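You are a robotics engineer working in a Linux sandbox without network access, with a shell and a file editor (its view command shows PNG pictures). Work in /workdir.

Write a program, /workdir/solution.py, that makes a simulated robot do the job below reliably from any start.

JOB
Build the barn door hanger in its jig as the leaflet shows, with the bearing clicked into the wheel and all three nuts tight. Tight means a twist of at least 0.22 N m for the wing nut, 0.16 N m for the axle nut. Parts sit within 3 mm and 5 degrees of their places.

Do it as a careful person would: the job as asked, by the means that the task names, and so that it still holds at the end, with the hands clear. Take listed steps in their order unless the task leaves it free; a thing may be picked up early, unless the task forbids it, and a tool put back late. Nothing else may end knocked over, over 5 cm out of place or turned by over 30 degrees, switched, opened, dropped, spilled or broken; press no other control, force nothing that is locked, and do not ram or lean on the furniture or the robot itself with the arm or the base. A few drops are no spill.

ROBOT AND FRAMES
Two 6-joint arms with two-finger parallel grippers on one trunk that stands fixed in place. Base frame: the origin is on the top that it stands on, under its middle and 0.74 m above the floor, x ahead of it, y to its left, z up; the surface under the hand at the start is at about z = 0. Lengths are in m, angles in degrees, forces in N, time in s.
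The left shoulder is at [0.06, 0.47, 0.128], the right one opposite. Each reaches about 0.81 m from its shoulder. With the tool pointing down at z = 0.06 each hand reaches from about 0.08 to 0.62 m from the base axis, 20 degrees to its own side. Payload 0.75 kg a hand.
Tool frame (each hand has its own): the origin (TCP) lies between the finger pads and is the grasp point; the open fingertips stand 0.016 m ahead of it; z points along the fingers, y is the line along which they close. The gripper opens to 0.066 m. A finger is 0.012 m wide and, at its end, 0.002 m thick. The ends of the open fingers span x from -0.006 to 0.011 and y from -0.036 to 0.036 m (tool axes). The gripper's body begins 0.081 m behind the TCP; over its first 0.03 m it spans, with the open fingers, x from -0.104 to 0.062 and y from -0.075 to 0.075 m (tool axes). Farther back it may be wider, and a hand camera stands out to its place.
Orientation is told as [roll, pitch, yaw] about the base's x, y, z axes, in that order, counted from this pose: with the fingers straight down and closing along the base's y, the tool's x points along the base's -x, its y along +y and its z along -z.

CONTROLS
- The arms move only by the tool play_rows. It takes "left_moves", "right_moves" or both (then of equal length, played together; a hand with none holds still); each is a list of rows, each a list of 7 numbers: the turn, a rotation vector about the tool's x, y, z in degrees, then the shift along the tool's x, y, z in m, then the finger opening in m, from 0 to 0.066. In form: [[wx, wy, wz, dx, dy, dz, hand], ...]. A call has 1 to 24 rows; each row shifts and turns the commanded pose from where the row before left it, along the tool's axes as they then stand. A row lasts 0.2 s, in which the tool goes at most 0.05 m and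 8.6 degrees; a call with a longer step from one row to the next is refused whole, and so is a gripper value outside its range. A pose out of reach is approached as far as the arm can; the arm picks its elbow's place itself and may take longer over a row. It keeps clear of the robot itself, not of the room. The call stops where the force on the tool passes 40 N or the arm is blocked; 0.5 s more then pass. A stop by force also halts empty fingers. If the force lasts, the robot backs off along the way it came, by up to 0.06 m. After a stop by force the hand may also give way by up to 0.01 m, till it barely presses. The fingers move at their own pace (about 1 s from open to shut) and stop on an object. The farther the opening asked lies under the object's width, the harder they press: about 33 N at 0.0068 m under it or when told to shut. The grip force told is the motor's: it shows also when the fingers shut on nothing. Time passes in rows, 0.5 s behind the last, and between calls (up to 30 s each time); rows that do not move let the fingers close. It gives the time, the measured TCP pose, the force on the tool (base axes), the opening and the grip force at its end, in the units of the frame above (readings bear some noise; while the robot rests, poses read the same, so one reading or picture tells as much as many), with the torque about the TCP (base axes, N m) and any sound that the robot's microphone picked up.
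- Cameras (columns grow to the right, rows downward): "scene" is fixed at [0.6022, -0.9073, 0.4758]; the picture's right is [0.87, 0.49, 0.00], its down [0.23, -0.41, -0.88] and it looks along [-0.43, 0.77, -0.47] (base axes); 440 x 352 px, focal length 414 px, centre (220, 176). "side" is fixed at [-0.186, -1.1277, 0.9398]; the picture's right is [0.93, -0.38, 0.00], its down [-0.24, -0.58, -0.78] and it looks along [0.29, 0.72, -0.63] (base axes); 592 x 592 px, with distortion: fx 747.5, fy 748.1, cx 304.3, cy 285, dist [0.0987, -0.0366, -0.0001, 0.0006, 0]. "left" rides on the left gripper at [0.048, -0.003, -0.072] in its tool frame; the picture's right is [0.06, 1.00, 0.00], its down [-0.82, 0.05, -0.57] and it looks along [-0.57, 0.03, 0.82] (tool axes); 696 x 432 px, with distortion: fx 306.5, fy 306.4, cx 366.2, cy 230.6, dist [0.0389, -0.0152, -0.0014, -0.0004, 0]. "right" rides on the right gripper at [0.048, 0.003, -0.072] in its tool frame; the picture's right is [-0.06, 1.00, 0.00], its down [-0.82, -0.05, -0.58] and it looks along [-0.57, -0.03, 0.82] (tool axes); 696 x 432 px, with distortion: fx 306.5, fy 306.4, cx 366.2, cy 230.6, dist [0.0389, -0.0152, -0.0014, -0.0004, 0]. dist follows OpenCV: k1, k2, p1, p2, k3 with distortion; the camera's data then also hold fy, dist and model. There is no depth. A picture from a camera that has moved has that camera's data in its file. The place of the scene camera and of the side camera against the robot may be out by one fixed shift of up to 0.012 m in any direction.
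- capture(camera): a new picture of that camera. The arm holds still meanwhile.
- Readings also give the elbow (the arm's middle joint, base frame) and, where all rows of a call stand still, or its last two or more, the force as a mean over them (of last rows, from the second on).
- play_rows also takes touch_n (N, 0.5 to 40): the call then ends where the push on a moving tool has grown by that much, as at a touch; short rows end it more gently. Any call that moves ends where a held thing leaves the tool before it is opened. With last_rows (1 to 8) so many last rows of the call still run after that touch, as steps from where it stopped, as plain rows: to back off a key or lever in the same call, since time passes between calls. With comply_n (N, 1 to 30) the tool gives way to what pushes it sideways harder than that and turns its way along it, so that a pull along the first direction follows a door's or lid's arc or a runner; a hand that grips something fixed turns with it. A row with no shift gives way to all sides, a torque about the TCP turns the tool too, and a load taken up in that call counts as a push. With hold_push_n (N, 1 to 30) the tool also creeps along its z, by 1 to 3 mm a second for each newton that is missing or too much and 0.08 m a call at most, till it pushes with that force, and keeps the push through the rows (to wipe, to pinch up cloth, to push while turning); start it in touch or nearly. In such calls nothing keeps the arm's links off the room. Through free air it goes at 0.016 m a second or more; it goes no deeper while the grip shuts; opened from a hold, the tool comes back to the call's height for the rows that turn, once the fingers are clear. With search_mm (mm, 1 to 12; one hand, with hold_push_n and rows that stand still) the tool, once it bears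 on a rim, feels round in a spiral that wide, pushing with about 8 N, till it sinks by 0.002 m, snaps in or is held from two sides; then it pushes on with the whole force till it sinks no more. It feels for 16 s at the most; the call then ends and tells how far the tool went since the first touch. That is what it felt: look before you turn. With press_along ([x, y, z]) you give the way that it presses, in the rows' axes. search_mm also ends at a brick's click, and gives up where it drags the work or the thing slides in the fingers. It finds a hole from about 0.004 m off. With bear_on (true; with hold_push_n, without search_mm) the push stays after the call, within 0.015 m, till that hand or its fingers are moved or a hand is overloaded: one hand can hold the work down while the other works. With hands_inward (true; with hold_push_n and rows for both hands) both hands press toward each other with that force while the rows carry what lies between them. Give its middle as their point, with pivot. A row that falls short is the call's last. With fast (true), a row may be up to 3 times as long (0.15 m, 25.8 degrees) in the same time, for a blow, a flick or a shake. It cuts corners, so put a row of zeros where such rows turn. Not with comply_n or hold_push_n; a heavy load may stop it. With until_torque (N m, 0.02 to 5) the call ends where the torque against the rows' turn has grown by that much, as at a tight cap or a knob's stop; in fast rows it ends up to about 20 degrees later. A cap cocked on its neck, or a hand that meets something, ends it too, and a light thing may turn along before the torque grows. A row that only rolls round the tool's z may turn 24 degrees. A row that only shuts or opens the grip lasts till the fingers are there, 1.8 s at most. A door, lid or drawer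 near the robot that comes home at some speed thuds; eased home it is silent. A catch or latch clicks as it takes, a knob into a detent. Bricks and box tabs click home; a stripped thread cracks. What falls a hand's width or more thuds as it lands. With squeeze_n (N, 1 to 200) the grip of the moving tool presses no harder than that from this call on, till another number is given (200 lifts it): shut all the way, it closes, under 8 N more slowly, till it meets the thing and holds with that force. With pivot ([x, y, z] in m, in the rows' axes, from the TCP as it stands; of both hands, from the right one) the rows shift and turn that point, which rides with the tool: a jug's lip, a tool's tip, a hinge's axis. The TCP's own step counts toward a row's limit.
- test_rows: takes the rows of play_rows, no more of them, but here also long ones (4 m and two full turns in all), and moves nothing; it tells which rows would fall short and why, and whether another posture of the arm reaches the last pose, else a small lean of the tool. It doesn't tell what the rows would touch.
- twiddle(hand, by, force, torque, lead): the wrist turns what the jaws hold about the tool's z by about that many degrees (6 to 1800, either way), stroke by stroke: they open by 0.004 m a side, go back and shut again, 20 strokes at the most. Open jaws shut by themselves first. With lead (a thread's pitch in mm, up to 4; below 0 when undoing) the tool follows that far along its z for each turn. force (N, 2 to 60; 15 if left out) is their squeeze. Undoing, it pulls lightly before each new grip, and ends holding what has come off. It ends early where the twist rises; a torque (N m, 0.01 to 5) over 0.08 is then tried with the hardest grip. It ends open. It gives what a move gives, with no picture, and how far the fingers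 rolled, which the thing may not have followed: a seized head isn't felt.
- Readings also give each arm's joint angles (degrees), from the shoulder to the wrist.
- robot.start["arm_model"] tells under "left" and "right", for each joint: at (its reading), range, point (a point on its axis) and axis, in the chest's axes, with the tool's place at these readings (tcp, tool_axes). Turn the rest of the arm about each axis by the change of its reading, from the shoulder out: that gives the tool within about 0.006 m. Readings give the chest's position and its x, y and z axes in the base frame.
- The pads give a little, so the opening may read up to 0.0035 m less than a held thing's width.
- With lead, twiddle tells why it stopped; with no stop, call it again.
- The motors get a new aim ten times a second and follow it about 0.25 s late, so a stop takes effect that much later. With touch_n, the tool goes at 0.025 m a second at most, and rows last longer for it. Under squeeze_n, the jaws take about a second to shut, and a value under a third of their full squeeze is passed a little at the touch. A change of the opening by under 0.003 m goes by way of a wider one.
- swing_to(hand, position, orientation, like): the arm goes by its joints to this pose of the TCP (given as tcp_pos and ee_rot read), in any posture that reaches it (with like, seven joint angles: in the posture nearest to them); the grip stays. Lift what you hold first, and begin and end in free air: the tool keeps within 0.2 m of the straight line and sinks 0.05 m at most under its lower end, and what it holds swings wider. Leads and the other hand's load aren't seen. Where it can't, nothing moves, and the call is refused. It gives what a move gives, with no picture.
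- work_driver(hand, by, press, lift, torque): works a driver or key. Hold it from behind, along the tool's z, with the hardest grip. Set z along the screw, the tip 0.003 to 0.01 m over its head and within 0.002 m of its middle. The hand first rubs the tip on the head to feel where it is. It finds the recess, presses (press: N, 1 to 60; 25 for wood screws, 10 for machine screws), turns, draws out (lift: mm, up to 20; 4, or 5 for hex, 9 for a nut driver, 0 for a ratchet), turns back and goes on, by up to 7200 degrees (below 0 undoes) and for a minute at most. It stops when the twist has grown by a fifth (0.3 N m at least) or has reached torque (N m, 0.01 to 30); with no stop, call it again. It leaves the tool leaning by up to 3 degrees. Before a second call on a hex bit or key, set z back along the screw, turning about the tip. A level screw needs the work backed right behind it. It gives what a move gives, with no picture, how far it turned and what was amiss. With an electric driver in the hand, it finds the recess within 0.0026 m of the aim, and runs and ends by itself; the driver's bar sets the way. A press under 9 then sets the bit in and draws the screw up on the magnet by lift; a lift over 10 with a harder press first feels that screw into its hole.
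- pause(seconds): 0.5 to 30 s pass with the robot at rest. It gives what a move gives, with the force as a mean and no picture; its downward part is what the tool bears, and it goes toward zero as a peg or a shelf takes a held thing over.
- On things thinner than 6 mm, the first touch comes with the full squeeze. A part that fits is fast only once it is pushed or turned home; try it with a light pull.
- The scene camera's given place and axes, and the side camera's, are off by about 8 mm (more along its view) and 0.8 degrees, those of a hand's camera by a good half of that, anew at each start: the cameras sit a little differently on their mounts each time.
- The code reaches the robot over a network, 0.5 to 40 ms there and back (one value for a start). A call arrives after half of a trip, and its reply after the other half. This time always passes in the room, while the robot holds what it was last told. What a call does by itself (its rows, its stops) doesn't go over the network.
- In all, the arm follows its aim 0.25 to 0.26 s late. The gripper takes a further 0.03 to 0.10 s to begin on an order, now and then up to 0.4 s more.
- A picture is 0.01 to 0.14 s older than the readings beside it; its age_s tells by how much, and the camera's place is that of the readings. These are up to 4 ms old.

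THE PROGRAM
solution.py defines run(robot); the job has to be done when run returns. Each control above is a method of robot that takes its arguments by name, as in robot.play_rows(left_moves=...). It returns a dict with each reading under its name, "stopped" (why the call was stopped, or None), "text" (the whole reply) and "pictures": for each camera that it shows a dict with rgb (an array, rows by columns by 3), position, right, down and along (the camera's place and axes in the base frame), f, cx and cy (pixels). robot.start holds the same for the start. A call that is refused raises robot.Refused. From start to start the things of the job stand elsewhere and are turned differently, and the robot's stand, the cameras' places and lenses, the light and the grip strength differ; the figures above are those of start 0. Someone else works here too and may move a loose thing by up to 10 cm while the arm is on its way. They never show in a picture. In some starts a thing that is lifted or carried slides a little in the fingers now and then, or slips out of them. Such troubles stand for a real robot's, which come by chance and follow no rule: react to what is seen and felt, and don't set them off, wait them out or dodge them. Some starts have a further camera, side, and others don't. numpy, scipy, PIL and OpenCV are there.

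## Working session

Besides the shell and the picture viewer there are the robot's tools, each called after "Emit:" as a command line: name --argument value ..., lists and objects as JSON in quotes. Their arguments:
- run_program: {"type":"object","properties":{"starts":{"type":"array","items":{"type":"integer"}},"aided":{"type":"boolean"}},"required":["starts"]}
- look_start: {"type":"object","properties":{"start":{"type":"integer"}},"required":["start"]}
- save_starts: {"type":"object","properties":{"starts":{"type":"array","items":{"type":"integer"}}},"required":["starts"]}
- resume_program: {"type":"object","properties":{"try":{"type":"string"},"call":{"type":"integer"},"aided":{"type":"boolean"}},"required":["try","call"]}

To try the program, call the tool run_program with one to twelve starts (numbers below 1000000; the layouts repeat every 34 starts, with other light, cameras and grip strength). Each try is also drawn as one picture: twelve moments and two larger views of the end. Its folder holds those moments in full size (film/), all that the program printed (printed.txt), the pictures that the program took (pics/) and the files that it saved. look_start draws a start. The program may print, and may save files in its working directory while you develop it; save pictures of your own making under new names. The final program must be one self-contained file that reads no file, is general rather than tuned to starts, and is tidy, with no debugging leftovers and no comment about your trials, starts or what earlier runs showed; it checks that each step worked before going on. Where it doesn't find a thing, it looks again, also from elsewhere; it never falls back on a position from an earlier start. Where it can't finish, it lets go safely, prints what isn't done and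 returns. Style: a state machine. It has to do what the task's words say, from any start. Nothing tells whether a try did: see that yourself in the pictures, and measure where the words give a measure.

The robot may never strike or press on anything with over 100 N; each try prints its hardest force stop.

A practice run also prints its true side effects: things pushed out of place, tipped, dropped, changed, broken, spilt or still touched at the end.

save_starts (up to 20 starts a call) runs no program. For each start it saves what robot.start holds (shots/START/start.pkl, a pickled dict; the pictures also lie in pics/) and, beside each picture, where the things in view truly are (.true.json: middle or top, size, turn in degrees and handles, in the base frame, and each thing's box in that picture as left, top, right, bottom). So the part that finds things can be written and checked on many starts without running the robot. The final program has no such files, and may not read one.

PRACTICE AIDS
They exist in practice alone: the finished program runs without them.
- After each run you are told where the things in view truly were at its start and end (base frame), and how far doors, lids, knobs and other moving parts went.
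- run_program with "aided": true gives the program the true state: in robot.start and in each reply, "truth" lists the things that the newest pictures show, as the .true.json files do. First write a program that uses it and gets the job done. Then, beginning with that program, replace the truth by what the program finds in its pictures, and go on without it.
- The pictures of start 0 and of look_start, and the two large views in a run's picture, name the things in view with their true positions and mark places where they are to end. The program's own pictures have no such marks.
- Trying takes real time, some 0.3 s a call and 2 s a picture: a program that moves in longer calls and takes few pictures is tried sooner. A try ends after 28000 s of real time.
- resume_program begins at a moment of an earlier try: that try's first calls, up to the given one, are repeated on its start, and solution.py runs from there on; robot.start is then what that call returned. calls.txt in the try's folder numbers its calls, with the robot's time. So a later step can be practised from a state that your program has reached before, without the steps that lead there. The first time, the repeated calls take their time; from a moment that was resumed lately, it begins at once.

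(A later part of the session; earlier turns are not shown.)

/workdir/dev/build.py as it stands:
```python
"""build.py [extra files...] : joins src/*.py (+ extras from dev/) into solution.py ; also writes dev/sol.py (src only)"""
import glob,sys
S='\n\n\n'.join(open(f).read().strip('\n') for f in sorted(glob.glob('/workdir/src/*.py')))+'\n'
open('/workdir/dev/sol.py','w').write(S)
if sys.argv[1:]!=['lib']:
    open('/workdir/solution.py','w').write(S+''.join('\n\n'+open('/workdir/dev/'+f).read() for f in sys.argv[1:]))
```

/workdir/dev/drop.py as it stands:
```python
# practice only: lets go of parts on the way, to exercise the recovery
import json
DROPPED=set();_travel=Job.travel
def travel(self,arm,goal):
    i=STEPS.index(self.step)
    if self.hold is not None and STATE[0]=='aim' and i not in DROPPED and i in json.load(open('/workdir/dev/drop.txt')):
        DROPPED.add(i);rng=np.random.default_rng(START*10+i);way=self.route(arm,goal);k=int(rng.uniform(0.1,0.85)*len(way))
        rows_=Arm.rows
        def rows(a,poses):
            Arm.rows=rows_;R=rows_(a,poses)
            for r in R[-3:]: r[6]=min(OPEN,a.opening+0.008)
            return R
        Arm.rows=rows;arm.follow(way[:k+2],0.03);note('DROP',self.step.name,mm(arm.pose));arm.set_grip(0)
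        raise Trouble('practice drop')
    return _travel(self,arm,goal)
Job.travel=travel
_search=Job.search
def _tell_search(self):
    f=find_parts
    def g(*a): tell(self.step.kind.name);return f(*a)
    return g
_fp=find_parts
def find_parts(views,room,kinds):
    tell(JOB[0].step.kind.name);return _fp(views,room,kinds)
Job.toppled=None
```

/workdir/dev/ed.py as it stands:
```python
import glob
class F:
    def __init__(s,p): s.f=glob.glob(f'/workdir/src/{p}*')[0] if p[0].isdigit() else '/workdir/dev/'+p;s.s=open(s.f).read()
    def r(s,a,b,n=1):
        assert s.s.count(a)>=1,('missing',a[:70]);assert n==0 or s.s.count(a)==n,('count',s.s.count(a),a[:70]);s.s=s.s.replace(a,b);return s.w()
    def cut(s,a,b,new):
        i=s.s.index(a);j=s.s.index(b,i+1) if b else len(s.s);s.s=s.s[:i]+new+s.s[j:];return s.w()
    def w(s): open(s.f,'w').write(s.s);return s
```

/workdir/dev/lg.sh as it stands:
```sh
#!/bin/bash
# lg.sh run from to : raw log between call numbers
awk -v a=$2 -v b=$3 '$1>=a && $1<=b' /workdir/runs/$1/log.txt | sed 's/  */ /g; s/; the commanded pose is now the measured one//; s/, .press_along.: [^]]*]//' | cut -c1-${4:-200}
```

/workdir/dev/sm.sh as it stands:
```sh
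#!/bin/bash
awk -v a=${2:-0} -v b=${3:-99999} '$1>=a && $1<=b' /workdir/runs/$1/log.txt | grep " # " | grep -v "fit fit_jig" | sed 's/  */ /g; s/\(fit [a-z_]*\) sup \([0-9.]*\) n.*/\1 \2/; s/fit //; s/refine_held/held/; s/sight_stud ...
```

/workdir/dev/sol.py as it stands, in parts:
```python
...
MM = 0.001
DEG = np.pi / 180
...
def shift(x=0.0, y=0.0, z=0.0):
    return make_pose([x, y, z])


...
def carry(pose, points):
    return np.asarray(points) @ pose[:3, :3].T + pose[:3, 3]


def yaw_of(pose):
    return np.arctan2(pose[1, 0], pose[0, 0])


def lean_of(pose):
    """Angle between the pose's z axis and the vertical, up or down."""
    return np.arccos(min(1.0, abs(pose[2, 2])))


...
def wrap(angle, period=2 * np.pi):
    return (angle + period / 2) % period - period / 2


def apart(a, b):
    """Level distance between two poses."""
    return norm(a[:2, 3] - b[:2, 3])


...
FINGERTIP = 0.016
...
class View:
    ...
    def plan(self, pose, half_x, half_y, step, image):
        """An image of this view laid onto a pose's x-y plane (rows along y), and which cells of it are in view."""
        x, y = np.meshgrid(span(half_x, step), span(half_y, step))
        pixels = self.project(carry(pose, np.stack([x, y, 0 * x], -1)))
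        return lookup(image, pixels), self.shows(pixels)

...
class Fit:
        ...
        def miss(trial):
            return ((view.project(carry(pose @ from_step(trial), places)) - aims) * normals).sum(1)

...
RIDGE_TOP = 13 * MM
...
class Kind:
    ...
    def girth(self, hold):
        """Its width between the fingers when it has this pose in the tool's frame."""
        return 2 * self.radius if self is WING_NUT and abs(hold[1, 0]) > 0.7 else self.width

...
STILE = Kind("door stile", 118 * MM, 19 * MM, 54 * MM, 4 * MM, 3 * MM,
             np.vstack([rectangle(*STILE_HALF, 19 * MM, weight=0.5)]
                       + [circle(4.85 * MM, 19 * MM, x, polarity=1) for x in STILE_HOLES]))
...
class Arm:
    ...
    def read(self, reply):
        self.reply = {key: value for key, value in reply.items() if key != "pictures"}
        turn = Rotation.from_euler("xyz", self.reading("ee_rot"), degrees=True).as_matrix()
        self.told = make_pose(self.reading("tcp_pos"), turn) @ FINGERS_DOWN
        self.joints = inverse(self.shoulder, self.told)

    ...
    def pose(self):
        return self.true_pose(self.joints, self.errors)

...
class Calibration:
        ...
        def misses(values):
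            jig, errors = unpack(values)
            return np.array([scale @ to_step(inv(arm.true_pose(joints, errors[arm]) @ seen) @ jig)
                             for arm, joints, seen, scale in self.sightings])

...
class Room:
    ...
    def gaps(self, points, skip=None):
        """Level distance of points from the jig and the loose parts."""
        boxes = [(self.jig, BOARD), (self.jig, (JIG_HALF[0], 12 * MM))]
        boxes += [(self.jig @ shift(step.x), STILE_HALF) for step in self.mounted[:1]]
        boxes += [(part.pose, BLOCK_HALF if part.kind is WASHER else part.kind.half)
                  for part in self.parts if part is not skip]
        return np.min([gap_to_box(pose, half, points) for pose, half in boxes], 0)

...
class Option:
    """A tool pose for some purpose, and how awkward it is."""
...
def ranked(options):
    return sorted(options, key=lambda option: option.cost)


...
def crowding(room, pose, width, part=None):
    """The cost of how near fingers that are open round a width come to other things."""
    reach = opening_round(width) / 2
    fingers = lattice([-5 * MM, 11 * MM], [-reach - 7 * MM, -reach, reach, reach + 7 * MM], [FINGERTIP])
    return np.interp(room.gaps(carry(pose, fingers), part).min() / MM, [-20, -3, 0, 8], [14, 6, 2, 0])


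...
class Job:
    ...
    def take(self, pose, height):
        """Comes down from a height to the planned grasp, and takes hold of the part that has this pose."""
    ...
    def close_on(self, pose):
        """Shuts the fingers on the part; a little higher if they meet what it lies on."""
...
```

View /workdir/runs/037_start230/ov/0300.jpg

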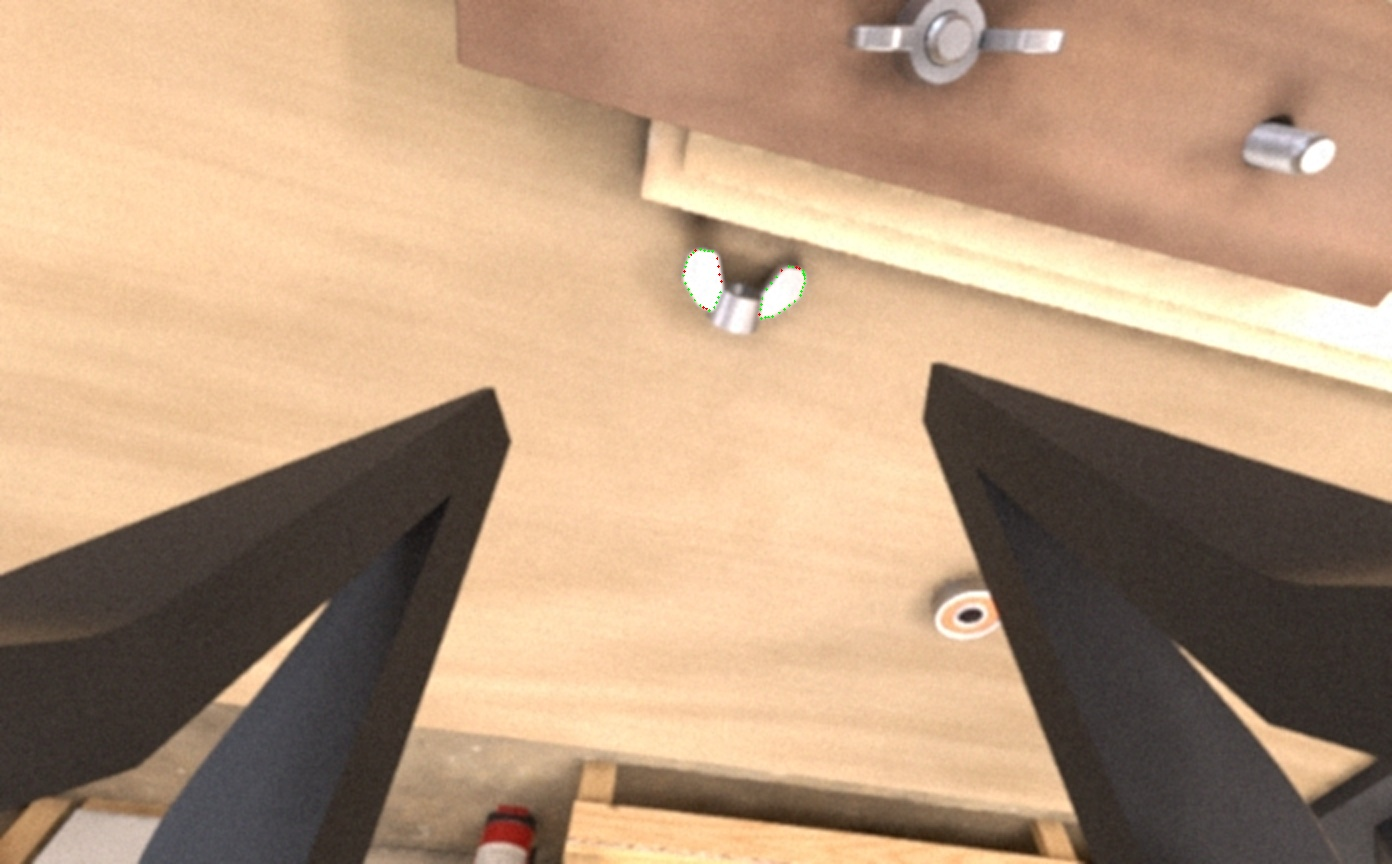

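```bash
cd /workdir/dev && cat > e1.py <<'E'
from ed import F
f=F('60')
f.r('''[-reach - 7 * MM, -reach, reach, reach + 7 * MM], [FINGERTIP])
    return np.interp(room.gaps(carry(pose, fingers), part).min() / MM, [-20, -3, 0, 8], [14, 6, 2, 0])
''','''[-reach - 7 * MM, -reach, reach, reach + 7 * MM], [0, FINGERTIP])
    return np.interp(room.gaps(carry(pose, fingers), part).min() / MM, [-20, -3, 0, 8], [14, 6, 2, 0])


def setbacks(room, arm, pose):
    """The cost of how often a grasp like this one has failed."""
    return 2.5 * sum(apart(pose, miss.pose) < 15 * MM and abs(wrap(yaw_of(pose) - yaw_of(miss.pose), np.pi)) < 10 * DEG
                     and lean_of(pose) > lean_of(miss.pose) - 12 * DEG for miss in room.misses if miss.arm is arm)
''')
f.cut('''        cost += crowding(room, pose, kind.girth(inv(pose) @ part.pose), part)''','''    return ranked(best for lean''','''        cost += crowding(room, pose, kind.girth(inv(pose) @ part.pose), part) + setbacks(room, arm, pose)
        askew = 3 * abs(wrap(turn, np.pi)) if part.pose[2, 3] == RIDGE_TOP else 0
        return Option(cost + askew + (8 if kind is STILE else 5) * abs(lean), arm, pose)

''')
f.r('''        options.append(Option(cost + 8 * abs(most * DEG - lean), arm, pose, hold=inv(upright)))''',
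'''        cost += setbacks(room, arm, pose) + 8 * abs(most * DEG - lean)
        options.append(Option(cost, arm, pose, hold=inv(upright)))''')
f=F('70')
f.r('''        self.room.misses.append(self.plan)
        self.take(part.pose, kind.height - kind.tip + 10 * MM)
        self.room.misses.pop()
''','''        self.take(part.pose, kind.height - kind.tip + 10 * MM)
''')
f.r('''        above = shift(z=height) @ self.plan.pose
''','''        self.room.misses.append(self.plan)
        above = shift(z=height) @ self.plan.pose
''')
f.r('''        self.close_on(pose)

    def onward''','''        self.close_on(pose)
        self.room.misses.pop()

    def onward''')
E
python3 e1.py && cd .. && python3 dev/build.py h.py g.py drop.py && echo "037_start230 296" > dev/resume.txt
```

```text
(no output)
```

Emit:
resume_program --try "037_start230" --call 296 --aided true

```text
start 230: the program ran to its end; ended at 1025 s after 563 calls; force stops 0; side effects: none; picture: runs/038_start230/film.png
truly, at the start (base frame, m): door stile middle [0.129, -0.188, 0.01], turned 119.0 degrees; spacer middle [-0.092, 0.363, 0.005], turned -141.0 degrees; roller wheel middle [0.066, 0.189, 0.008], turned 145.0 degrees; washer middle [-0.085, 0.233, 0.015], turned 135.0 degrees; wing nut middle [0.407, -0.309, 0.01], turned -7.0 degrees; wing nut middle [0.372, -0.106, 0.01], turned 50.0 degrees; ball bearing middle [0.27, 0.14, 0.005], turned -118.0 degrees; axle nut middle [-0.139, 0.168, 0.007], turned 157.0 degrees; hanger strap middle [0.146, 0.003, 0.039], turned 135.0 degrees
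truly, at the end (base frame, m): door stile middle [0.205, -0.056, 0.026], turned 134.0 degrees; spacer middle [0.07, 0.079, 0.022], turned -26.0 degrees; roller wheel middle [0.07, 0.079, 0.035], turned -133.0 degrees; washer middle [0.07, 0.079, 0.047], turned -88.0 degrees; wing nut middle [0.219, -0.071, 0.046], turned 148.0 degrees; wing nut middle [0.162, -0.014, 0.046], turned 116.0 degrees; ball bearing middle [0.07, 0.079, 0.041], turned -62.0 degrees; axle nut middle [0.07, 0.079, 0.056], turned -31.0 degrees
pick_toppled: the fingers did not get down round the wing nut
relay: stopped in row 15 (right hand): the held thing left the tool; the commanded pose is now the measured one
inner wing nut: done
spacer: done
roller wheel: done
ball bearing: done
washer: done
axle nut: done
the hanger is built
```

```bash
cd /workdir && dev/sm.sh 038_start230 296 480 XX| cut -c1-330; dev/lg.sh 038_start230 316 345 150 | grep -v TRUE
```

```text
296 CHOOSE plan right cost 14.27 [ 63.98 437.38 55. -78.02 0. 0. ];
296 PICK_TOPPLED fit_toppled 0.86; EXC Trouble('the fingers did not get down round the wing nut');
310 RECOVER 
313 CHOOSE plan right cost 2.20 [ 62.95 471.36 13.49 -160.74 -11.54 -33.04];
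313 PICK_TOPPLED fit_toppled 0.75; plan right cost 3.49 [ 62.84 472.99 14.57 -160.94 -6.86 -19.85];
336 RELAY EXC Trouble('stopped in row 15 (right hand): the held thing left the tool; the commanded pose is now the measured one');
338 RECOVER 
341 SEARCH TRUE wing nut [0.219, -0.071, 0.046] [0.036, 0.056] yaw 148 tilt 0; TRUE wing nut [0.371, -0.121, 0.007] [-0.005, 0.019] yaw 125 tilt 123; fit_toppled 0.88; fit_toppled 0.39; parts roller wheel[ 66. 185. 0.] spacer[-94. 358. 0.] axle nut[-139. 165. 0.] ball bearing[271. 136. 0.] washer[-84. 229. 13.];
345 CHOOSE plan right cost 3.49 [ 62.84 472.99 14.57 -160.94 -6.86 -19.85];
345 PICK_TOPPLED fit_toppled 0.82; plan right cost 0.37 [ 48.3 452.01 13.49 -165.98 -8.48 -33.96];
373 RELAY 
383 CHOOSE plan right cost 0.17 [ 38.26 422.5 19. 8.9 0. 0. ];
384 APPROACH refine 0.57;
389 GRASP held 0.60; hold [-0.85 -0.05 16.84] under 35.3 yaw -180.0; TRUE wing nut [0.219, -0.071, 0.046] [0.036, 0.056] yaw 147 tilt 0; TRUE wing nut [0.397, -0.215, 0.045] [0.035, 0.056] yaw 29 tilt 0;
400 AIM held 0.72; ss 0.70; ss 0.63; plan right cost 0.15 [ 77.07 463.78 68.33 -110.02 -1.64 -0.61] stroke 220; hold [-0.96 -0.08 17.31] under 62.1 yaw -168.4;
407 INSERT under 42.6 off [-0.3 -0.4 -8.39];
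418 SCREW 
467 TIGHTEN 
474 RELEASE 
476 CHECK ss 0.70; ss 0.52; fit_on_stud 0.62; height 37.6; TRUE wing nut [0.219, -0.071, 0.046] [0.036, 0.056] yaw 148 tilt 0; TRUE wing nut [0.162, -0.014, 0.046] [0.036, 0.056] yaw 116 tilt 0;
479 CHOOSE 

316 394s r look<look<look_at 1 | 279.7 -49.5 121.4 | 1.9 -0.6 63.6 |F -4 -6 -1 |T 0.12 |g 66.0 0 
317 # fit fit_toppled sup 0.75 n 56 [ 0.43 0.74 0.42 3.11 -1.24 -1.65]
318 allows<first_allowed<pick_toppled test_rows every row is in reach
319 400s r travel<travel<pick_toppled 24 | 275.2 -47.8 78.5 | -1.9 21.2 -136.8 |F 0 1 3 |T -0.10 |g 66.0 0 
320 401s r travel<travel<pick_toppled 1 | 275.2 -50.0 52.8 | -1.5 21.0 -136.8 |F 1 1 4 |T 0.05 |g 66.0 0 
321 402s r move<take<pick_toppled 1 | 272.4 -45.1 38.5 | -1.5 20.9 -136.5 |F -0 -0 3 |T -0.02 |g 52.0 0 
322 403s r nudge<settle<take 1 | 271.4 -45.3 39.3 | -1.4 20.4 -135.9 |F -4 -8 -0 |T -0.01 |g 52.0 0 
323 403s r nudge<settle<take 1 | 272.9 -45.8 40.0 | -1.3 20.2 -135.9 |F -5 -7 -0 |T -0.04 |g 52.0 0 
324 404s r nudge<settle<take 1 | 273.3 -46.1 41.7 | -1.2 19.9 -135.8 |F -3 -4 -3 |T -0.01 |g 52.0 0 
325 405s r nudge<settle<take 1 | 274.8 -45.8 41.2 | -1.4 20.2 -136.0 |F 3 7 -1 |T -0.08 |g 52.0 0 
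326 405s r nudge<settle<take 1 | 274.5 -46.8 39.7 | -1.4 20.2 -136.0 |F 2 8 -1 |T -0.11 |g 52.0 0 
327 406s r nudge<sink<take 1 | 275.3 -47.7 32.0 | -1.6 20.9 -135.7 |F -0 1 3 |T 0.02 |g 52.0 0 
328 407s r nudge<sink<take 1 | 276.1 -47.9 23.0 | -1.6 20.9 -136.1 |F 1 1 5 |T 0.00 |g 52.0 0 
329 408s r nudge<sink<take 1 | 276.0 -47.8 18.3 | -1.7 21.0 -136.2 |F 2 1 4 |T 0.04 |g 52.0 0 
330 408s r nudge<sink<take 1 | 276.3 -47.7 16.7 | -1.6 20.9 -136.3 |F 0 -1 7 |T -0.07 |g 52.0 0 
331 409s r nudge<sink<take 1 | 276.3 -47.6 16.6 | -1.6 21.0 -136.4 |F -0 -1 8 |T -0.06 |g 52.0 0 
332 410s r nudge<sink<take 1 | 276.3 -47.6 16.6 | -1.6 21.0 -136.4 |F 0 -2 9 |T -0.09 |g 52.2 0 
333 410s r nudge<sink<take 1 | 276.2 -47.5 16.5 | -1.5 21.2 -136.6 |F 1 -2 13 |T -0.22 |g 52.5 1 
334 411s r ease<take<pick_toppled 1 | 276.2 -47.5 16.5 | -1.5 21.2 -136.6 |F 2 -0 8 |T -0.21 |g 52.5 2 
335 413s r set_grip<close_on<take 2 | 277.0 -48.1 16.4 | -1.3 21.4 -136.3 |F -2 -6 6 |T -0.01 |g 36.7 33 
336 414s r move<rise<pick_toppled 2 | 274.3 -48.2 52.7 | -1.8 21.0 -136.5 |F 1 0 -6 |T -0.02 |g 36.7 33 
336 # plan right cost 3.49 [ 62.84 472.99 14.57 -160.94 -6.86 -19.85] stroke 0
336 # STATE RELAY inner wing nut cpu 2
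337 allows<first_allowed<relay test_rows every row is in reach
338 421s r travel<travel<relay 24 | 377.4 -107.7 51.4 | -6.4 18.9 177.5 |F 6 9 -2 |T -0.09 |g 0.0 26 {'stopped': 'stopped in row 15 (right hand): the 
338 # EXC Trouble('stopped in row 15 (right hand): the held thing left the tool')
338 # STATE RECOVER inner wing nut cpu 5
339 422s r recover 1 | 378.2 -108.4 51.4 | -6.3 19.1 177.6 |F 6 7 -2 |T 0.06 |g 0.0 26 
340 424s r set_grip<recover 2 | 378.5 -109.3 51.4 | -6.0 19.2 177.6 |F -3 -4 -1 |T 0.04 |g 13.0 0 
341 424s r move<rise<recover 2 | 378.2 -109.2 93.6 | -6.5 19.3 177.3 |F 0 2 -5 |T -0.03 |g 13.0 0 
341 # STATE SEARCH inner wing nut cpu 5
342 allows<first_allowed<look_at test_rows every row is in reach
343 429s r travel<travel<look_at 20 | 350.4 -148.4 260.4 | 1.6 -1.0 49.9 |F -9 -7 -6 |T 0.09 |g 65.8 0 
344 430s r look<look<look_at 1 | 350.5 -148.4 260.5 | 1.6 -1.0 49.9 |F -9 -9 -6 |T 0.08 |g 65.8 0 
345 # fit fit_toppled sup 0.88 n 56 [ 0.48 0.7 -0.61 -1.43 -1.74 0.04]
345 # fit fit_toppled sup 0.39 n 56 [ 0.3 0.22 0.01 -0.24 -0.41 0.47]
345 # parts roller wheel[ 66. 185. 0.] spacer[-94. 358. 0.] axle nut[-139. 165. 0.] ball bearing[271. 136. 0.] washer[-84. 229. 13.]
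345 # STATE CHOOSE inner wing nut cpu 7
345 # plan right cost 3.49 [ 62.84 472.99 14.57 -160.94 -6.86 -19.85] stroke 0
345 # STATE PICK_TOPPLED inner wing nut cpu 7
```

```bash
cd /workdir && echo "032_start207 382" > dev/resume.txt && dev/sm.sh 032_start207 280 400 XX | cut -c1-300
```

```text
298 TIGHTEN 
299 RELEASE 
301 CHECK ss 0.82; ss 0.63; fit_on_stud 0.52; height 36.2; TRUE wing nut [0.238, 0.093, 0.013] [-0.008, 0.033] yaw -13 tilt 38; TRUE wing nut [0.195, 0.005, 0.046] [0.036, 0.056] yaw -176 tilt 0;
304 CHOOSE plan left cost 0.16 [ -73.1 485.43 66.84 -109.66 -0.51 0.16] stroke 220;
305 SURVEY 
361 TAKE_STOCK TRUE wing nut [0.238, 0.093, 0.013] [-0.008, 0.033] yaw -13 tilt 38; TRUE wing nut [0.195, 0.005, 0.046] [0.036, 0.056] yaw -176 tilt 0; parts spacer[ 313. -385. 0.] axle nut[ 319. -293. 0.] roller wheel[ 325. -155. 0.] washer[ 197. -424. 13.] ball bearing[336. -85. 0.] wing nut[2;
361 CHOOSE plan left cost 0.61 [-64.37 418.96 19. 111.63 0. 0. ];
362 APPROACH refine 0.55;
366 GRASP held 0.38; hold [ 0.32 -0.08 12.35] under 41.1 yaw 13.5; TRUE wing nut [0.236, 0.093, 0.049] [0.028, 0.07] yaw -28 tilt 39; TRUE wing nut [0.195, 0.005, 0.046] [0.036, 0.056] yaw -176 tilt 0;
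376 AIM DROP inner wing nut [237.62 39.7 90.4 ]; EXC Trouble('practice drop');
379 RECOVER 
382 SEARCH TRUE wing nut [0.279, 0.077, 0.007] [-0.005, 0.019] yaw 115 tilt 123; TRUE wing nut [0.195, 0.005, 0.046] [0.036, 0.056] yaw -176 tilt 0; TRUE wing nut [0.279, 0.077, 0.007] [-0.005, 0.019] yaw 115 tilt 123; TRUE wing nut [0.195, 0.005, 0.046] [0.036, 0.056] yaw -176 tilt 0; parts spacer[
390 CHOOSE plan left cost 0.46 [-61.12 451.57 19. 6.88 0. 0. ];
391 APPROACH 
394 SEARCH TRUE wing nut [0.279, 0.077, 0.007] [-0.005, 0.019] yaw 115 tilt 123; TRUE wing nut [0.195, 0.005, 0.046] [0.036, 0.056] yaw -176 tilt 0;
```

Emit:
resume_program --try "032_start207" --call 382 --aided true

```text
start 207: the program ran to its end; ended at 878 s after 360 calls; force stops 0; side effects: none; picture: runs/039_start207/film.png
truly, at the start (base frame, m): door stile middle [0.399, 0.092, 0.01], turned -144.0 degrees; spacer middle [0.309, -0.386, 0.005], turned 90.0 degrees; roller wheel middle [0.323, -0.154, 0.008], turned 74.0 degrees; washer middle [0.195, -0.425, 0.015], turned -90.0 degrees; wing nut middle [0.225, 0.259, 0.01], turned -89.0 degrees; wing nut middle [0.094, 0.126, 0.01], turned -129.0 degrees; ball bearing middle [0.332, -0.084, 0.005], turned -100.0 degrees; axle nut middle [0.316, -0.293, 0.007], turned 148.0 degrees; hanger strap middle [0.195, -0.099, 0.039], turned -90.0 degrees; leaflet middle [0.535, -0.433, 0.133], turned -96.0 degrees
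truly, at the end (base frame, m): door stile middle [0.195, -0.015, 0.026], turned -90.0 degrees; spacer middle [0.194, -0.206, 0.022], turned 135.0 degrees; roller wheel middle [0.194, -0.205, 0.035], turned 91.0 degrees; wing nut middle [0.195, -0.075, 0.046], turned 146.0 degrees; wing nut middle [0.195, 0.005, 0.046], turned -176.0 degrees; ball bearing middle [0.194, -0.205, 0.041], turned -101.0 degrees; axle nut middle [0.194, -0.206, 0.056], turned -32.0 degrees; leaflet middle [0.535, -0.433, 0.133], turned -96.0 degrees
inner wing nut: done
spacer: done
roller wheel: done
ball bearing: done
washer: done
axle nut: done
the hanger is built
```

```bash
cd /workdir && echo "032_start204 114" > dev/resume.txt && dev/sm.sh 032_start204 100 125 XX | cut -c1-300
```

```text
 fit_stile 0.98; fit_stile 0.82; hold [ 4.18 0.09 18.38] under 34.0 yaw -178.8; TRUE door stile [0.426, 0.07, 0.044] [0.033, 0.054] yaw 115 tilt 1;
107 AIM DROP door stile [226.31 -8.21 98.34]; EXC Trouble('practice drop');
111 RECOVER 
114 CHECK ss 0.70; ss 0.18; fit_stile 0.39; fit_stile 0.27; height 27.7; TRUE door stile [0.248, -0.015, 0.044] [0.0, 0.088] yaw -17 tilt 18;
117 REGRIP EXC Trouble('the fingers closed to 0 mm, not on the door stile');
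124 RECOVER 
125 RELEASE 
```

Emit:
resume_program --try "032_start204" --call 114 --aided true

```text
start 204: the program ran to its end; ended at 559 s after 280 calls; force stops 0; side effects: none; picture: runs/040_start204/film.png
truly, at the start (base frame, m): door stile middle [0.427, 0.069, 0.01], turned 115.0 degrees; spacer middle [0.222, -0.354, 0.005], turned -58.0 degrees; roller wheel middle [0.051, -0.293, 0.008], turned -180.0 degrees; washer middle [0.195, -0.425, 0.015], turned -90.0 degrees; wing nut middle [0.184, 0.324, 0.01], turned 31.0 degrees; wing nut middle [0.139, 0.135, 0.01], turned -94.0 degrees; ball bearing middle [0.291, -0.438, 0.005], turned -31.0 degrees; axle nut middle [0.115, -0.185, 0.007], turned -89.0 degrees; leaflet middle [0.52, -0.419, 0.133], turned -96.0 degrees; hanger strap middle [0.195, -0.099, 0.039], turned -90.0 degrees
truly, at the end (base frame, m): door stile middle [0.247, -0.033, 0.025], turned 7.0 degrees; spacer middle [0.222, -0.354, 0.005], turned -58.0 degrees; roller wheel middle [0.051, -0.293, 0.008], turned -180.0 degrees; washer middle [0.195, -0.425, 0.015], turned -90.0 degrees; wing nut middle [0.184, 0.324, 0.01], turned 31.0 degrees; wing nut middle [0.139, 0.135, 0.01], turned -94.0 degrees; ball bearing middle [0.291, -0.438, 0.005], turned -31.0 degrees; axle nut middle [0.115, -0.185, 0.007], turned -89.0 degrees; leaflet middle [0.52, -0.419, 0.133], turned -96.0 degrees
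grasp: the fingers did not get down round the door stile
giving up at the door stile: too many tries to survey
not done: door stile, outer wing nut, inner wing nut, spacer, roller wheel, ball bearing, washer, axle nut
```

```bash
cd /workdir && dev/sm.sh 040_start204 100 400 XX | cut -c1-400; ls runs/040_start204/ov | tr '\n' ' '; grep -h "held thing left\|has slipped" runs/0[0-3]*/log.txt | grep -v "^[0-9]* [0-9]*s" | head -0; grep -l "held thing left" runs/0[0-3]*/log.txt | while read f; do echo $f; grep -m1 -B3 "held thing left" $f | cut -c1-170; done
```

```text
114 CHECK ss 0.68; ss 0.16; fit_stile 0.41; fit_stile 0.25; height -0.1; TRUE door stile [0.248, -0.015, 0.044] [0.0, 0.088] yaw -17 tilt 18;
117 SEARCH TRUE door stile [0.248, -0.015, 0.044] [0.0, 0.088] yaw -17 tilt 18; refine 0.29; refine 0.38; refine 0.28; refine 0.38; refine 0.29; refine 0.38; refine 0.16; refine 0.39; parts spacer[ 224. -353. 0.] axle nut[ 118. -186. 0.] roller wheel[ 55. -294. 0.] washer[ 198. -424. 13.] ball bearing[ 295. -435. 0.] wing nut[;
122 CHOOSE plan left cost 11.60 [-67.36 515.9 32. -40.75 0. 0. ];
124 APPROACH refine 0.17; fit_stile 0.07; fit_stile 0.16;
127 SEARCH TRUE door stile [0.248, -0.014, 0.044] [0.0, 0.088] yaw -18 tilt 18; refine 0.33; refine 0.32; refine 0.33; refine 0.32; refine 0.19; refine 0.38; refine 0.21; refine 0.29; parts spacer[ 224. -353. 0.] axle nut[ 118. -186. 0.] roller wheel[ 55. -294. 0.] washer[ 198. -424. 13.] ball bearing[ 295. -435. 0.] wing nut[;
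133 CHOOSE plan right cost 11.17 [ 67.6 504.06 20. -89.63 0. 0. ];
134 APPROACH refine 0.18; fit_stile 0.40; fit_stile 0.27;
137 SEARCH TRUE door stile [0.246, -0.021, 0.04] [0.0, 0.08] yaw -4 tilt 40; refine 0.38; refine 0.38; refine 0.35; refine 0.36; refine 0.35; refine 0.37; refine 0.26; refine 0.17; parts spacer[ 224. -353. 0.] axle nut[ 118. -186. 0.] roller wheel[ 55. -294. 0.] washer[ 198. -424. 13.] ball bearing[ 295. -435. 0.] wing nut[;
141 CHOOSE plan left cost 8.35 [-68.65 529.2 32. -63.37 0. 0. ];
143 APPROACH refine 0.26; fit_stile 0.92; fit_stile 0.47;
146 SEARCH TRUE door stile [0.246, -0.021, 0.04] [0.0, 0.08] yaw -4 tilt 40; refine 0.31; refine 0.42; refine 0.31; refine 0.43; refine 0.46; refine 0.37; refine 0.18; refine 0.35; parts spacer[ 224. -353. 0.] axle nut[ 118. -186. 0.] roller wheel[ 55. -294. 0.] washer[ 198. -424. 13.] ball bearing[ 295. -435. 0.] wing nut[;
152 CHOOSE plan right cost 8.45 [ 67.38 485.12 32. -107.33 0. 0. ];
153 APPROACH refine 0.18; fit_stile 0.98; fit_stile 0.43;
156 CHOOSE plan left cost 14.12 [-70.74 521.02 26.23 -67.33 0. 0. ];
158 APPROACH refine 0.12; fit_stile 0.47; fit_stile 0.24;
161 SEARCH TRUE door stile [0.246, -0.021, 0.04] [0.0, 0.08] yaw -4 tilt 40; refine 0.34; refine 0.50; refine 0.34; refine 0.52; refine 0.53; refine 0.29; refine 0.26; refine 0.28; parts spacer[ 224. -353. 0.] axle nut[ 118. -186. 0.] roller wheel[ 55. -294. 0.] washer[ 198. -424. 13.] ball bearing[ 295. -435. 0.] wing nut[;
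167 CHOOSE plan right cost 7.90 [ 67.29 486.01 32. -107.59 0. 0. ];
168 APPROACH refine 0.15; fit_stile 0.93; fit_stile 0.45;
171 SEARCH TRUE door stile [0.246, -0.021, 0.04] [0.0, 0.08] yaw -4 tilt 40; refine 0.31; refine 0.48; refine 0.31; refine 0.48; refine 0.58; refine 0.33; refine 0.20; refine 0.26; TRUE door stile [0.246, -0.021, 0.04] [0.0, 0.08] yaw -4 tilt 40; refine 0.38; refine 0.26; refine 0.24; refine 0.26; refine 0.46; refine 0.18; refine 0.23; refine 0.19; TRUE door stile [0.246, -0.021, 0.04] [0.0, 0.08]
185 CHOOSE plan right cost 14.12 [ 71.21 462.92 37. 65.49 0. 0. ];
187 APPROACH refine 0.46; fit_stile 0.78; fit_stile 0.73;
192 GRASP EXC Trouble('the fingers did not get down round the door stile');
200 RECOVER 
203 CHOOSE plan left cost 14.16 [-74.02 529.69 40.94 98.53 0. 0. ];
205 APPROACH refine 0.38; fit_stile 0.77; fit_stile 0.51;
208 SEARCH TRUE door stile [0.247, -0.033, 0.025] [0.0, 0.049] yaw 7 tilt 7; refine 0.50; refine 0.42; refine 0.43; refine 0.42; refine 0.43; refine 0.41; refine 0.15; refine 0.36; TRUE door stile [0.247, -0.033, 0.025] [0.0, 0.049] yaw 7 tilt 7; refine 0.57; refine 0.36; refine 0.28; refine 0.34; refine 0.19; refine 0.29; refine 0.19; refine 0.29; TRUE door stile [0.247, -0.033, 0.025] [0.0, 0.04
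224 CHOOSE plan left cost 14.16 [-74.02 529.69 40.94 98.53 0. 0. ];
225 SURVEY 
282 TAKE_STOCK TRUE door stile [0.247, -0.033, 0.025] [0.0, 0.049] yaw 7 tilt 7; fit_toppled 0.30; fit_toppled 0.41; fit_toppled 0.20; parts spacer[ 224. -352. 0.] axle nut[ 118. -186. 0.] roller wheel[ 55. -294. 0.] washer[ 198. -424. 13.] ball bearing[ 294. -436. 0.] wing nut[;
282 CHOOSE plan left cost 14.16 [-74.02 529.69 40.94 98.53 0. 0. ];
282 SURVEY 
338 TAKE_STOCK TRUE door stile [0.247, -0.033, 0.025] [0.0, 0.049] yaw 7 tilt 7; fit_toppled 0.30; fit_toppled 0.14; parts spacer[ 224. -352. 0.] roller wheel[ 56. -294. 0.] axle nut[ 117. -186. 0.] washer[ 198. -424. 13.] ball bearing[ 294. -436. 0.] wing nut[;
338 CHOOSE plan left cost 14.16 [-74.02 529.69 40.94 98.53 0. 0. ];
338 SURVEY 
394 TAKE_STOCK TRUE door stile [0.247, -0.033, 0.025] [0.0, 0.049] yaw 7 tilt 7; parts spacer[ 224. -352. 0.] axle nut[ 117. -187. 0.] roller wheel[ 55. -294. 0.] washer[ 198. -424. 13.] ball bearing[ 293. -436. 0.] wing nut[;
394 CHOOSE plan left cost 14.16 [-74.02 529.69 40.94 98.53 0. 0. ];
394 FINISH 

0117.jpg 0122.jpg 0127.jpg 0133.jpg 0137.jpg 0141.jpg 0146.jpg 0152.jpg 0156.jpg 0161.jpg 0167.jpg 0171.jpg 0175.jpg 0179.jpg 0185.jpg 0191.jpg 0208.jpg 0215.jpg 0219.jpg 0224.jpg 0282.jpg 0338.jpg runs/022_start7/log.txt
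126 # fit refine_held sup 0.10 n 88 [-0.25  1.14  0.   -0.    0.    1.13]
126 # fit sight_studs sup 0.68 n 41 [ 2.01  1.16 -0.98  0.17 -0.19 -0.05]
126 # fit sight_studs sup 0.85 n 60 [ 0.05  0.07  0.   -0.   -0.   -0.  ]
127 141s r move<aim 3 | 50.0 -169.1 86.4 | 4.2 -9.4 141.4 |F 0 1 0 |T -0.03 |g 4.6 0  {'stopped': 'stopped in row 3 (right hand): the held thing left the tool; the comman
runs/026_start107/log.txt
101 132s l nudge<sink<grasp 1 | 453.3 279.2 25.8 | -0.5 -2.8 -82.8 |F 1 -0 3 |T -0.02 |g 66.0 0  
102 133s l nudge<sink<grasp 1 | 452.8 279.5 21.6 | -1.1 -2.4 -82.8 |F -10 4 1 |T 0.06 |g 66.0 0  
103 134s l set_grip<close_on<grasp 2 | 453.1 279.2 21.6 | -1.2 -2.4 -82.8 |F -10 3 1 |T 0.04 |g 53.3 33  
104 137s l move<grasp 4 | 452.4 279.3 60.0 | -1.6 -2.1 -83.1 |F -4 2 -1 |T 0.03 |g 0.0 26  {'stopped': 'stopped in row 4 (left hand): the held thing left the tool; the co
runs/027_start116/log.txt
424 # hold [ 2.17  0.04 19.95] under 36.8 yaw -119.8
424 # STATE AIM ball bearing cpu 32
425 allows<first_allowed<aim test_rows every row is in reach
426 552s r travel<aim 14 | 274.1 -91.2 80.5 | 1.7 2.1 60.5 |F -6 -10 -2 |T 0.02 |g 0.0 24  {'stopped': 'stopped in row 8 (right hand): the held thing left the tool; the c
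runs/029_start152/log.txt
503 # hold [ 1.85  0.07 18.2 ] under 38.7 yaw -135.3
503 # STATE AIM axle nut cpu 33
504 allows<first_allowed<aim test_rows every row is in reach
505 591s r travel<aim 24 | 267.4 -232.7 84.0 | -1.2 1.7 75.5 |F -2 -2 2 |T 0.13 |g 0.0 15  {'stopped': 'stopped in row 10 (right hand): the held thing left the tool; the 
runs/031_start163/log.txt
529 592s r nudge<sink<grasp 1 | 361.2 -249.8 19.6 | 2.7 -2.7 31.7 |F 0 1 4 |T -0.05 |g 42.9 0  
530 593s r set_grip<close_on<grasp 2 | 361.0 -249.8 19.1 | 2.8 -2.7 31.7 |F 1 2 6 |T -0.10 |g 28.1 29  
531 594s r move<grasp 2 | 360.2 -250.3 58.2 | 2.9 -2.8 32.2 |F 0 -0 -6 |T -0.04 |g 28.8 0  
532 595s r look<look<measure_hold 1 | 360.2 -250.4 58.6 | 2.8 -2.7 32.3 |F 1 0 -1 |T 0.06 |g 0.0 22  {'stopped': 'stopped in row 1 (right hand): the held thing left the t
runs/031_start186/log.txt
381 # hold [ 2.14 -0.25 16.87] under 35.5 yaw -75.5
381 # STATE AIM roller wheel cpu 26
382 allows<first_allowed<aim test_rows every row is in reach
383 497s r travel<aim 10 | 172.0 -167.2 95.1 | -2.1 0.4 71.6 |F 1 9 -0 |T -0.09 |g 0.0 19  {'stopped': 'stopped in row 10 (right hand): the held thing left the tool; the 
runs/038_start230/log.txt
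336 # plan right cost 3.49 [  62.84  472.99   14.57 -160.94   -6.86  -19.85] stroke 0
336 # STATE RELAY inner wing nut cpu 2
337 allows<first_allowed<relay test_rows every row is in reach
338 421s r travel<travel<relay 24 | 377.4 -107.7 51.4 | -6.4 18.9 177.5 |F 6 9 -2 |T -0.09 |g 0.0 26  {'stopped': 'stopped in row 15 (right hand): the held thing left the
```

```bash
cd /workdir && cat > dev/lint.py <<'E'
import ast,collections,os,re
os.system('python3 /workdir/dev/build.py lib')
S=open('/workdir/dev/sol.py').read();T=ast.parse(S)
loads=collections.Counter(n.id for n in ast.walk(T) if isinstance(n,ast.Name) and isinstance(n.ctx,ast.Load))
attrs=collections.Counter(n.attr for n in ast.walk(T) if isinstance(n,ast.Attribute) and isinstance(n.ctx,ast.Load))
for n in T.body:
    names=[]
    if isinstance(n,(ast.FunctionDef,ast.ClassDef)): names=[n.name]
    if isinstance(n,ast.Assign): names=[x.id for t in n.targets for x in ast.walk(t) if isinstance(x,ast.Name)]
    if isinstance(n,(ast.Import,ast.ImportFrom)): names=[a.asname or a.name for a in n.names]
    for x in names:
        if not loads[x]: print('unused global',x)
    if isinstance(n,ast.ClassDef):
        for m in n.body:
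            if isinstance(m,ast.FunctionDef) and not attrs[m.name] and not attrs[m.name.upper()] and not m.name.startswith('__'): print('unused method',n.name,m.name)
            if isinstance(m,ast.AnnAssign) and not attrs[m.target.id]: print('unused field',n.name,m.target.id)
for n in ast.walk(T):
    if isinstance(n,ast.Attribute) and isinstance(n.ctx,ast.Store) and not attrs[n.attr]: print('unused attr',n.attr)
    if isinstance(n,ast.FunctionDef):
        st={x.id for x in ast.walk(n) if isinstance(x,ast.Name) and isinstance(x.ctx,ast.Store)}|{a.arg for a in n.args.args}
        ld={x.id for x in ast.walk(n) if isinstance(x,ast.Name) and isinstance(x.ctx,ast.Load)}
        for x in st-ld-{'_','self'}: print('unused local',n.name,x)
        tops={m.name for m in T.body if isinstance(m,ast.FunctionDef)}
        for x in st&tops: print('shadows',n.name,x)
import builtins
defined={x.id for x in ast.walk(T) if isinstance(x,ast.Name) and isinstance(x.ctx,ast.Store)}|{x.name for x in ast.walk(T) if isinstance(x,(ast.FunctionDef,ast.ClassDef))}|{x.arg for x in ast.walk(T) if isinstance(x,ast.arg)}|{a.asname or a.name for n in T.body if isinstance(n,(ast.Import,ast.ImportFrom)) for a in n.names}|set(dir(builtins))|{h.name for h in ast.walk(T) if isinstance(h,ast.ExceptHandler)}
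print('undefined',set(loads)-defined)
for i,l in enumerate(S.split('\n')):
    if len(l)>120: print(i+1,len(l),l.strip()[:200])
E
python3 dev/lint.py
```

```text
unused global KINDS
unused global run
shadows fit doubt
unused local find_jig score
undefined set()
350 122 WING = np.insert([(7.8, 2.2), (13, 3.9), (19.2, 10.5), (19.2, 16.5), (17, 19.7), (11.3, 19.7), (6.7, 10)], 1, 1.5, 1) * MM
418 121 return np.vstack([body, lattice([-self.radius, self.radius], [-2 * MM, 2 * MM], [self.height / 2, self.height])])
569 122 """Exact pose of the stile in a close picture. Its long sides tell its height and lean; the search runs along them."""
578 121 outline = np.vstack([line(a, b, 4) for wing in (WING, WING * [-1, 1, 1]) for a, b in zip(wing, np.roll(wing, 1, 0))])
723 124 return [(scores[row, column], carry(middle, np.r_[column - scores.shape[1] // 2, row - scores.shape[0] // 2, 0] * step))
766 126 mounted = any(apart(make_pose(view.behind(point, done.seat + done.kind.face)), room.jig @ shift(done.x)) < 12 * MM
827 127 fits = {z: refine(view, kind, shift(*view.behind(point, z + kind.face)[:2], z) @ spin(yaw_of(part.pose))) for z in heights}
940 122 return errors[:6] + [0, errors[6] * (0.7 * np.sin(joints[1] + 0.2) + 0.5 * forearm), errors[7] * forearm, 0, 0, 0]
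1197 122 patches = cv2.morphologyEx(strange & ~known, cv2.MORPH_OPEN, cv2.getStructuringElement(cv2.MORPH_ELLIPSE, (9, 9)))
1428 123 if gap > 0.02 and (kind is STILE or gap_to_box(room.jig @ shift(STEPS[0].x), STILE_HALF, points).min() > 0.04):
1834 123 arm.settle(np.r_[self.place[:2, 3] - kind.ahead * arm.pose[:2, 0], tips + FINGERTIP], np.array([1.4, 2.2, 2]) * MM)
1860 121 self.tight = self.roll(np.clip(stroke - self.rolled(), 10 * DEG, 60 * DEG), 3 * DEG, until_torque=step.twist)
1909 121 for option in mounts(self.room, arm, self.step, hold))[:6]])
```

```bash
cd /workdir && for f in runs/0{27,29,31}*/log.txt; do echo -n "$(dirname $f | cut -d/ -f2) "; awk '/# STATE/{s=$4" "$5} /heard/{printf "%s %s F=%s; ", s,$1,$16} /# height/{if(s~/ball/) printf "h=%s ",$4}' $f; echo; done | cut -c1-150; grep -h heard runs/031*/log.txt | sed 's/.*heard/heard/' | sort | uniq -c
```

```text
027_start110 h=36.4 CLICK ball 481 F=-1; h=35.1 
027_start111 h=41.2 CLICK ball 419 F=0; h=35.4 
027_start112 h=36.0 CLICK ball 430 F=3; h=35.8 
027_start116 h=39.7 CLICK ball 478 F=0; h=34.9 
027_start120 
027_start124 h=36.7 CLICK ball 436 F=0; h=35.4 
027_start126 h=36.7 CLICK ball 417 F=-1; h=35.5 
027_start127 h=36.6 CLICK ball 420 F=3; h=35.2 
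027_start128 h=36.4 CLICK ball 431 F=-0; h=35.5 
027_start130 h=39.2 CLICK ball 413 F=2; h=36.0 
027_start133 h=36.6 CLICK ball 469 F=1; h=35.0 
027_start134 h=36.2 CLICK ball 420 F=1; h=35.4 
029_start136 h=39.4 CLICK ball 470 F=1; h=35.3 
029_start137 h=39.1 CLICK ball 452 F=0; h=35.9 
029_start138 h=36.2 CLICK ball 467 F=1; h=34.8 
029_start139 h=39.2 CLICK ball 466 F=2; h=35.6 
029_start140 h=36.6 CLICK ball 462 F=1; h=36.0 
029_start142 h=38.0 CLICK ball 455 F=-0; h=35.6 
029_start147 h=36.5 CLICK ball 529 F=2; h=35.4 
029_start148 h=40.4 CLICK ball 466 F=1; h=35.3 
029_start149 h=36.5 CLICK ball 477 F=-4; h=35.6 
029_start151 h=38.2 CLICK ball 476 F=3; h=35.2 
029_start152 h=36.9 CLICK ball 445 F=1; h=35.0 
029_start153 
031_start155 h=36.5 CLICK ball 485 F=-0; h=35.4 
031_start156 h=36.0 CLICK ball 463 F=1; h=35.1 
031_start157 h=38.4 CLICK ball 579 F=-0; h=35.7 
031_start159 h=36.5 CLICK ball 466 F=3; h=35.7 
031_start163 h=36.7 CLICK ball 475 F=1; h=35.6 
031_start165 h=36.0 CLICK ball 456 F=-2; h=35.6 
031_start166 h=36.1 CLICK ball 450 F=3; h=34.7 
031_start169 h=39.1 CLICK ball 459 F=2; h=35.2 
031_start180 h=36.8 CLICK ball 472 F=0; h=35.0 
031_start186 h=36.3 CLICK ball 482 F=2; h=35.0 
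031_start187 h=40.4 CLICK ball 525 F=1; h=35.4 
031_start198 h=40.4 CLICK ball 441 F=-1; h=35.5 
     12 heard': 'snap'}
```

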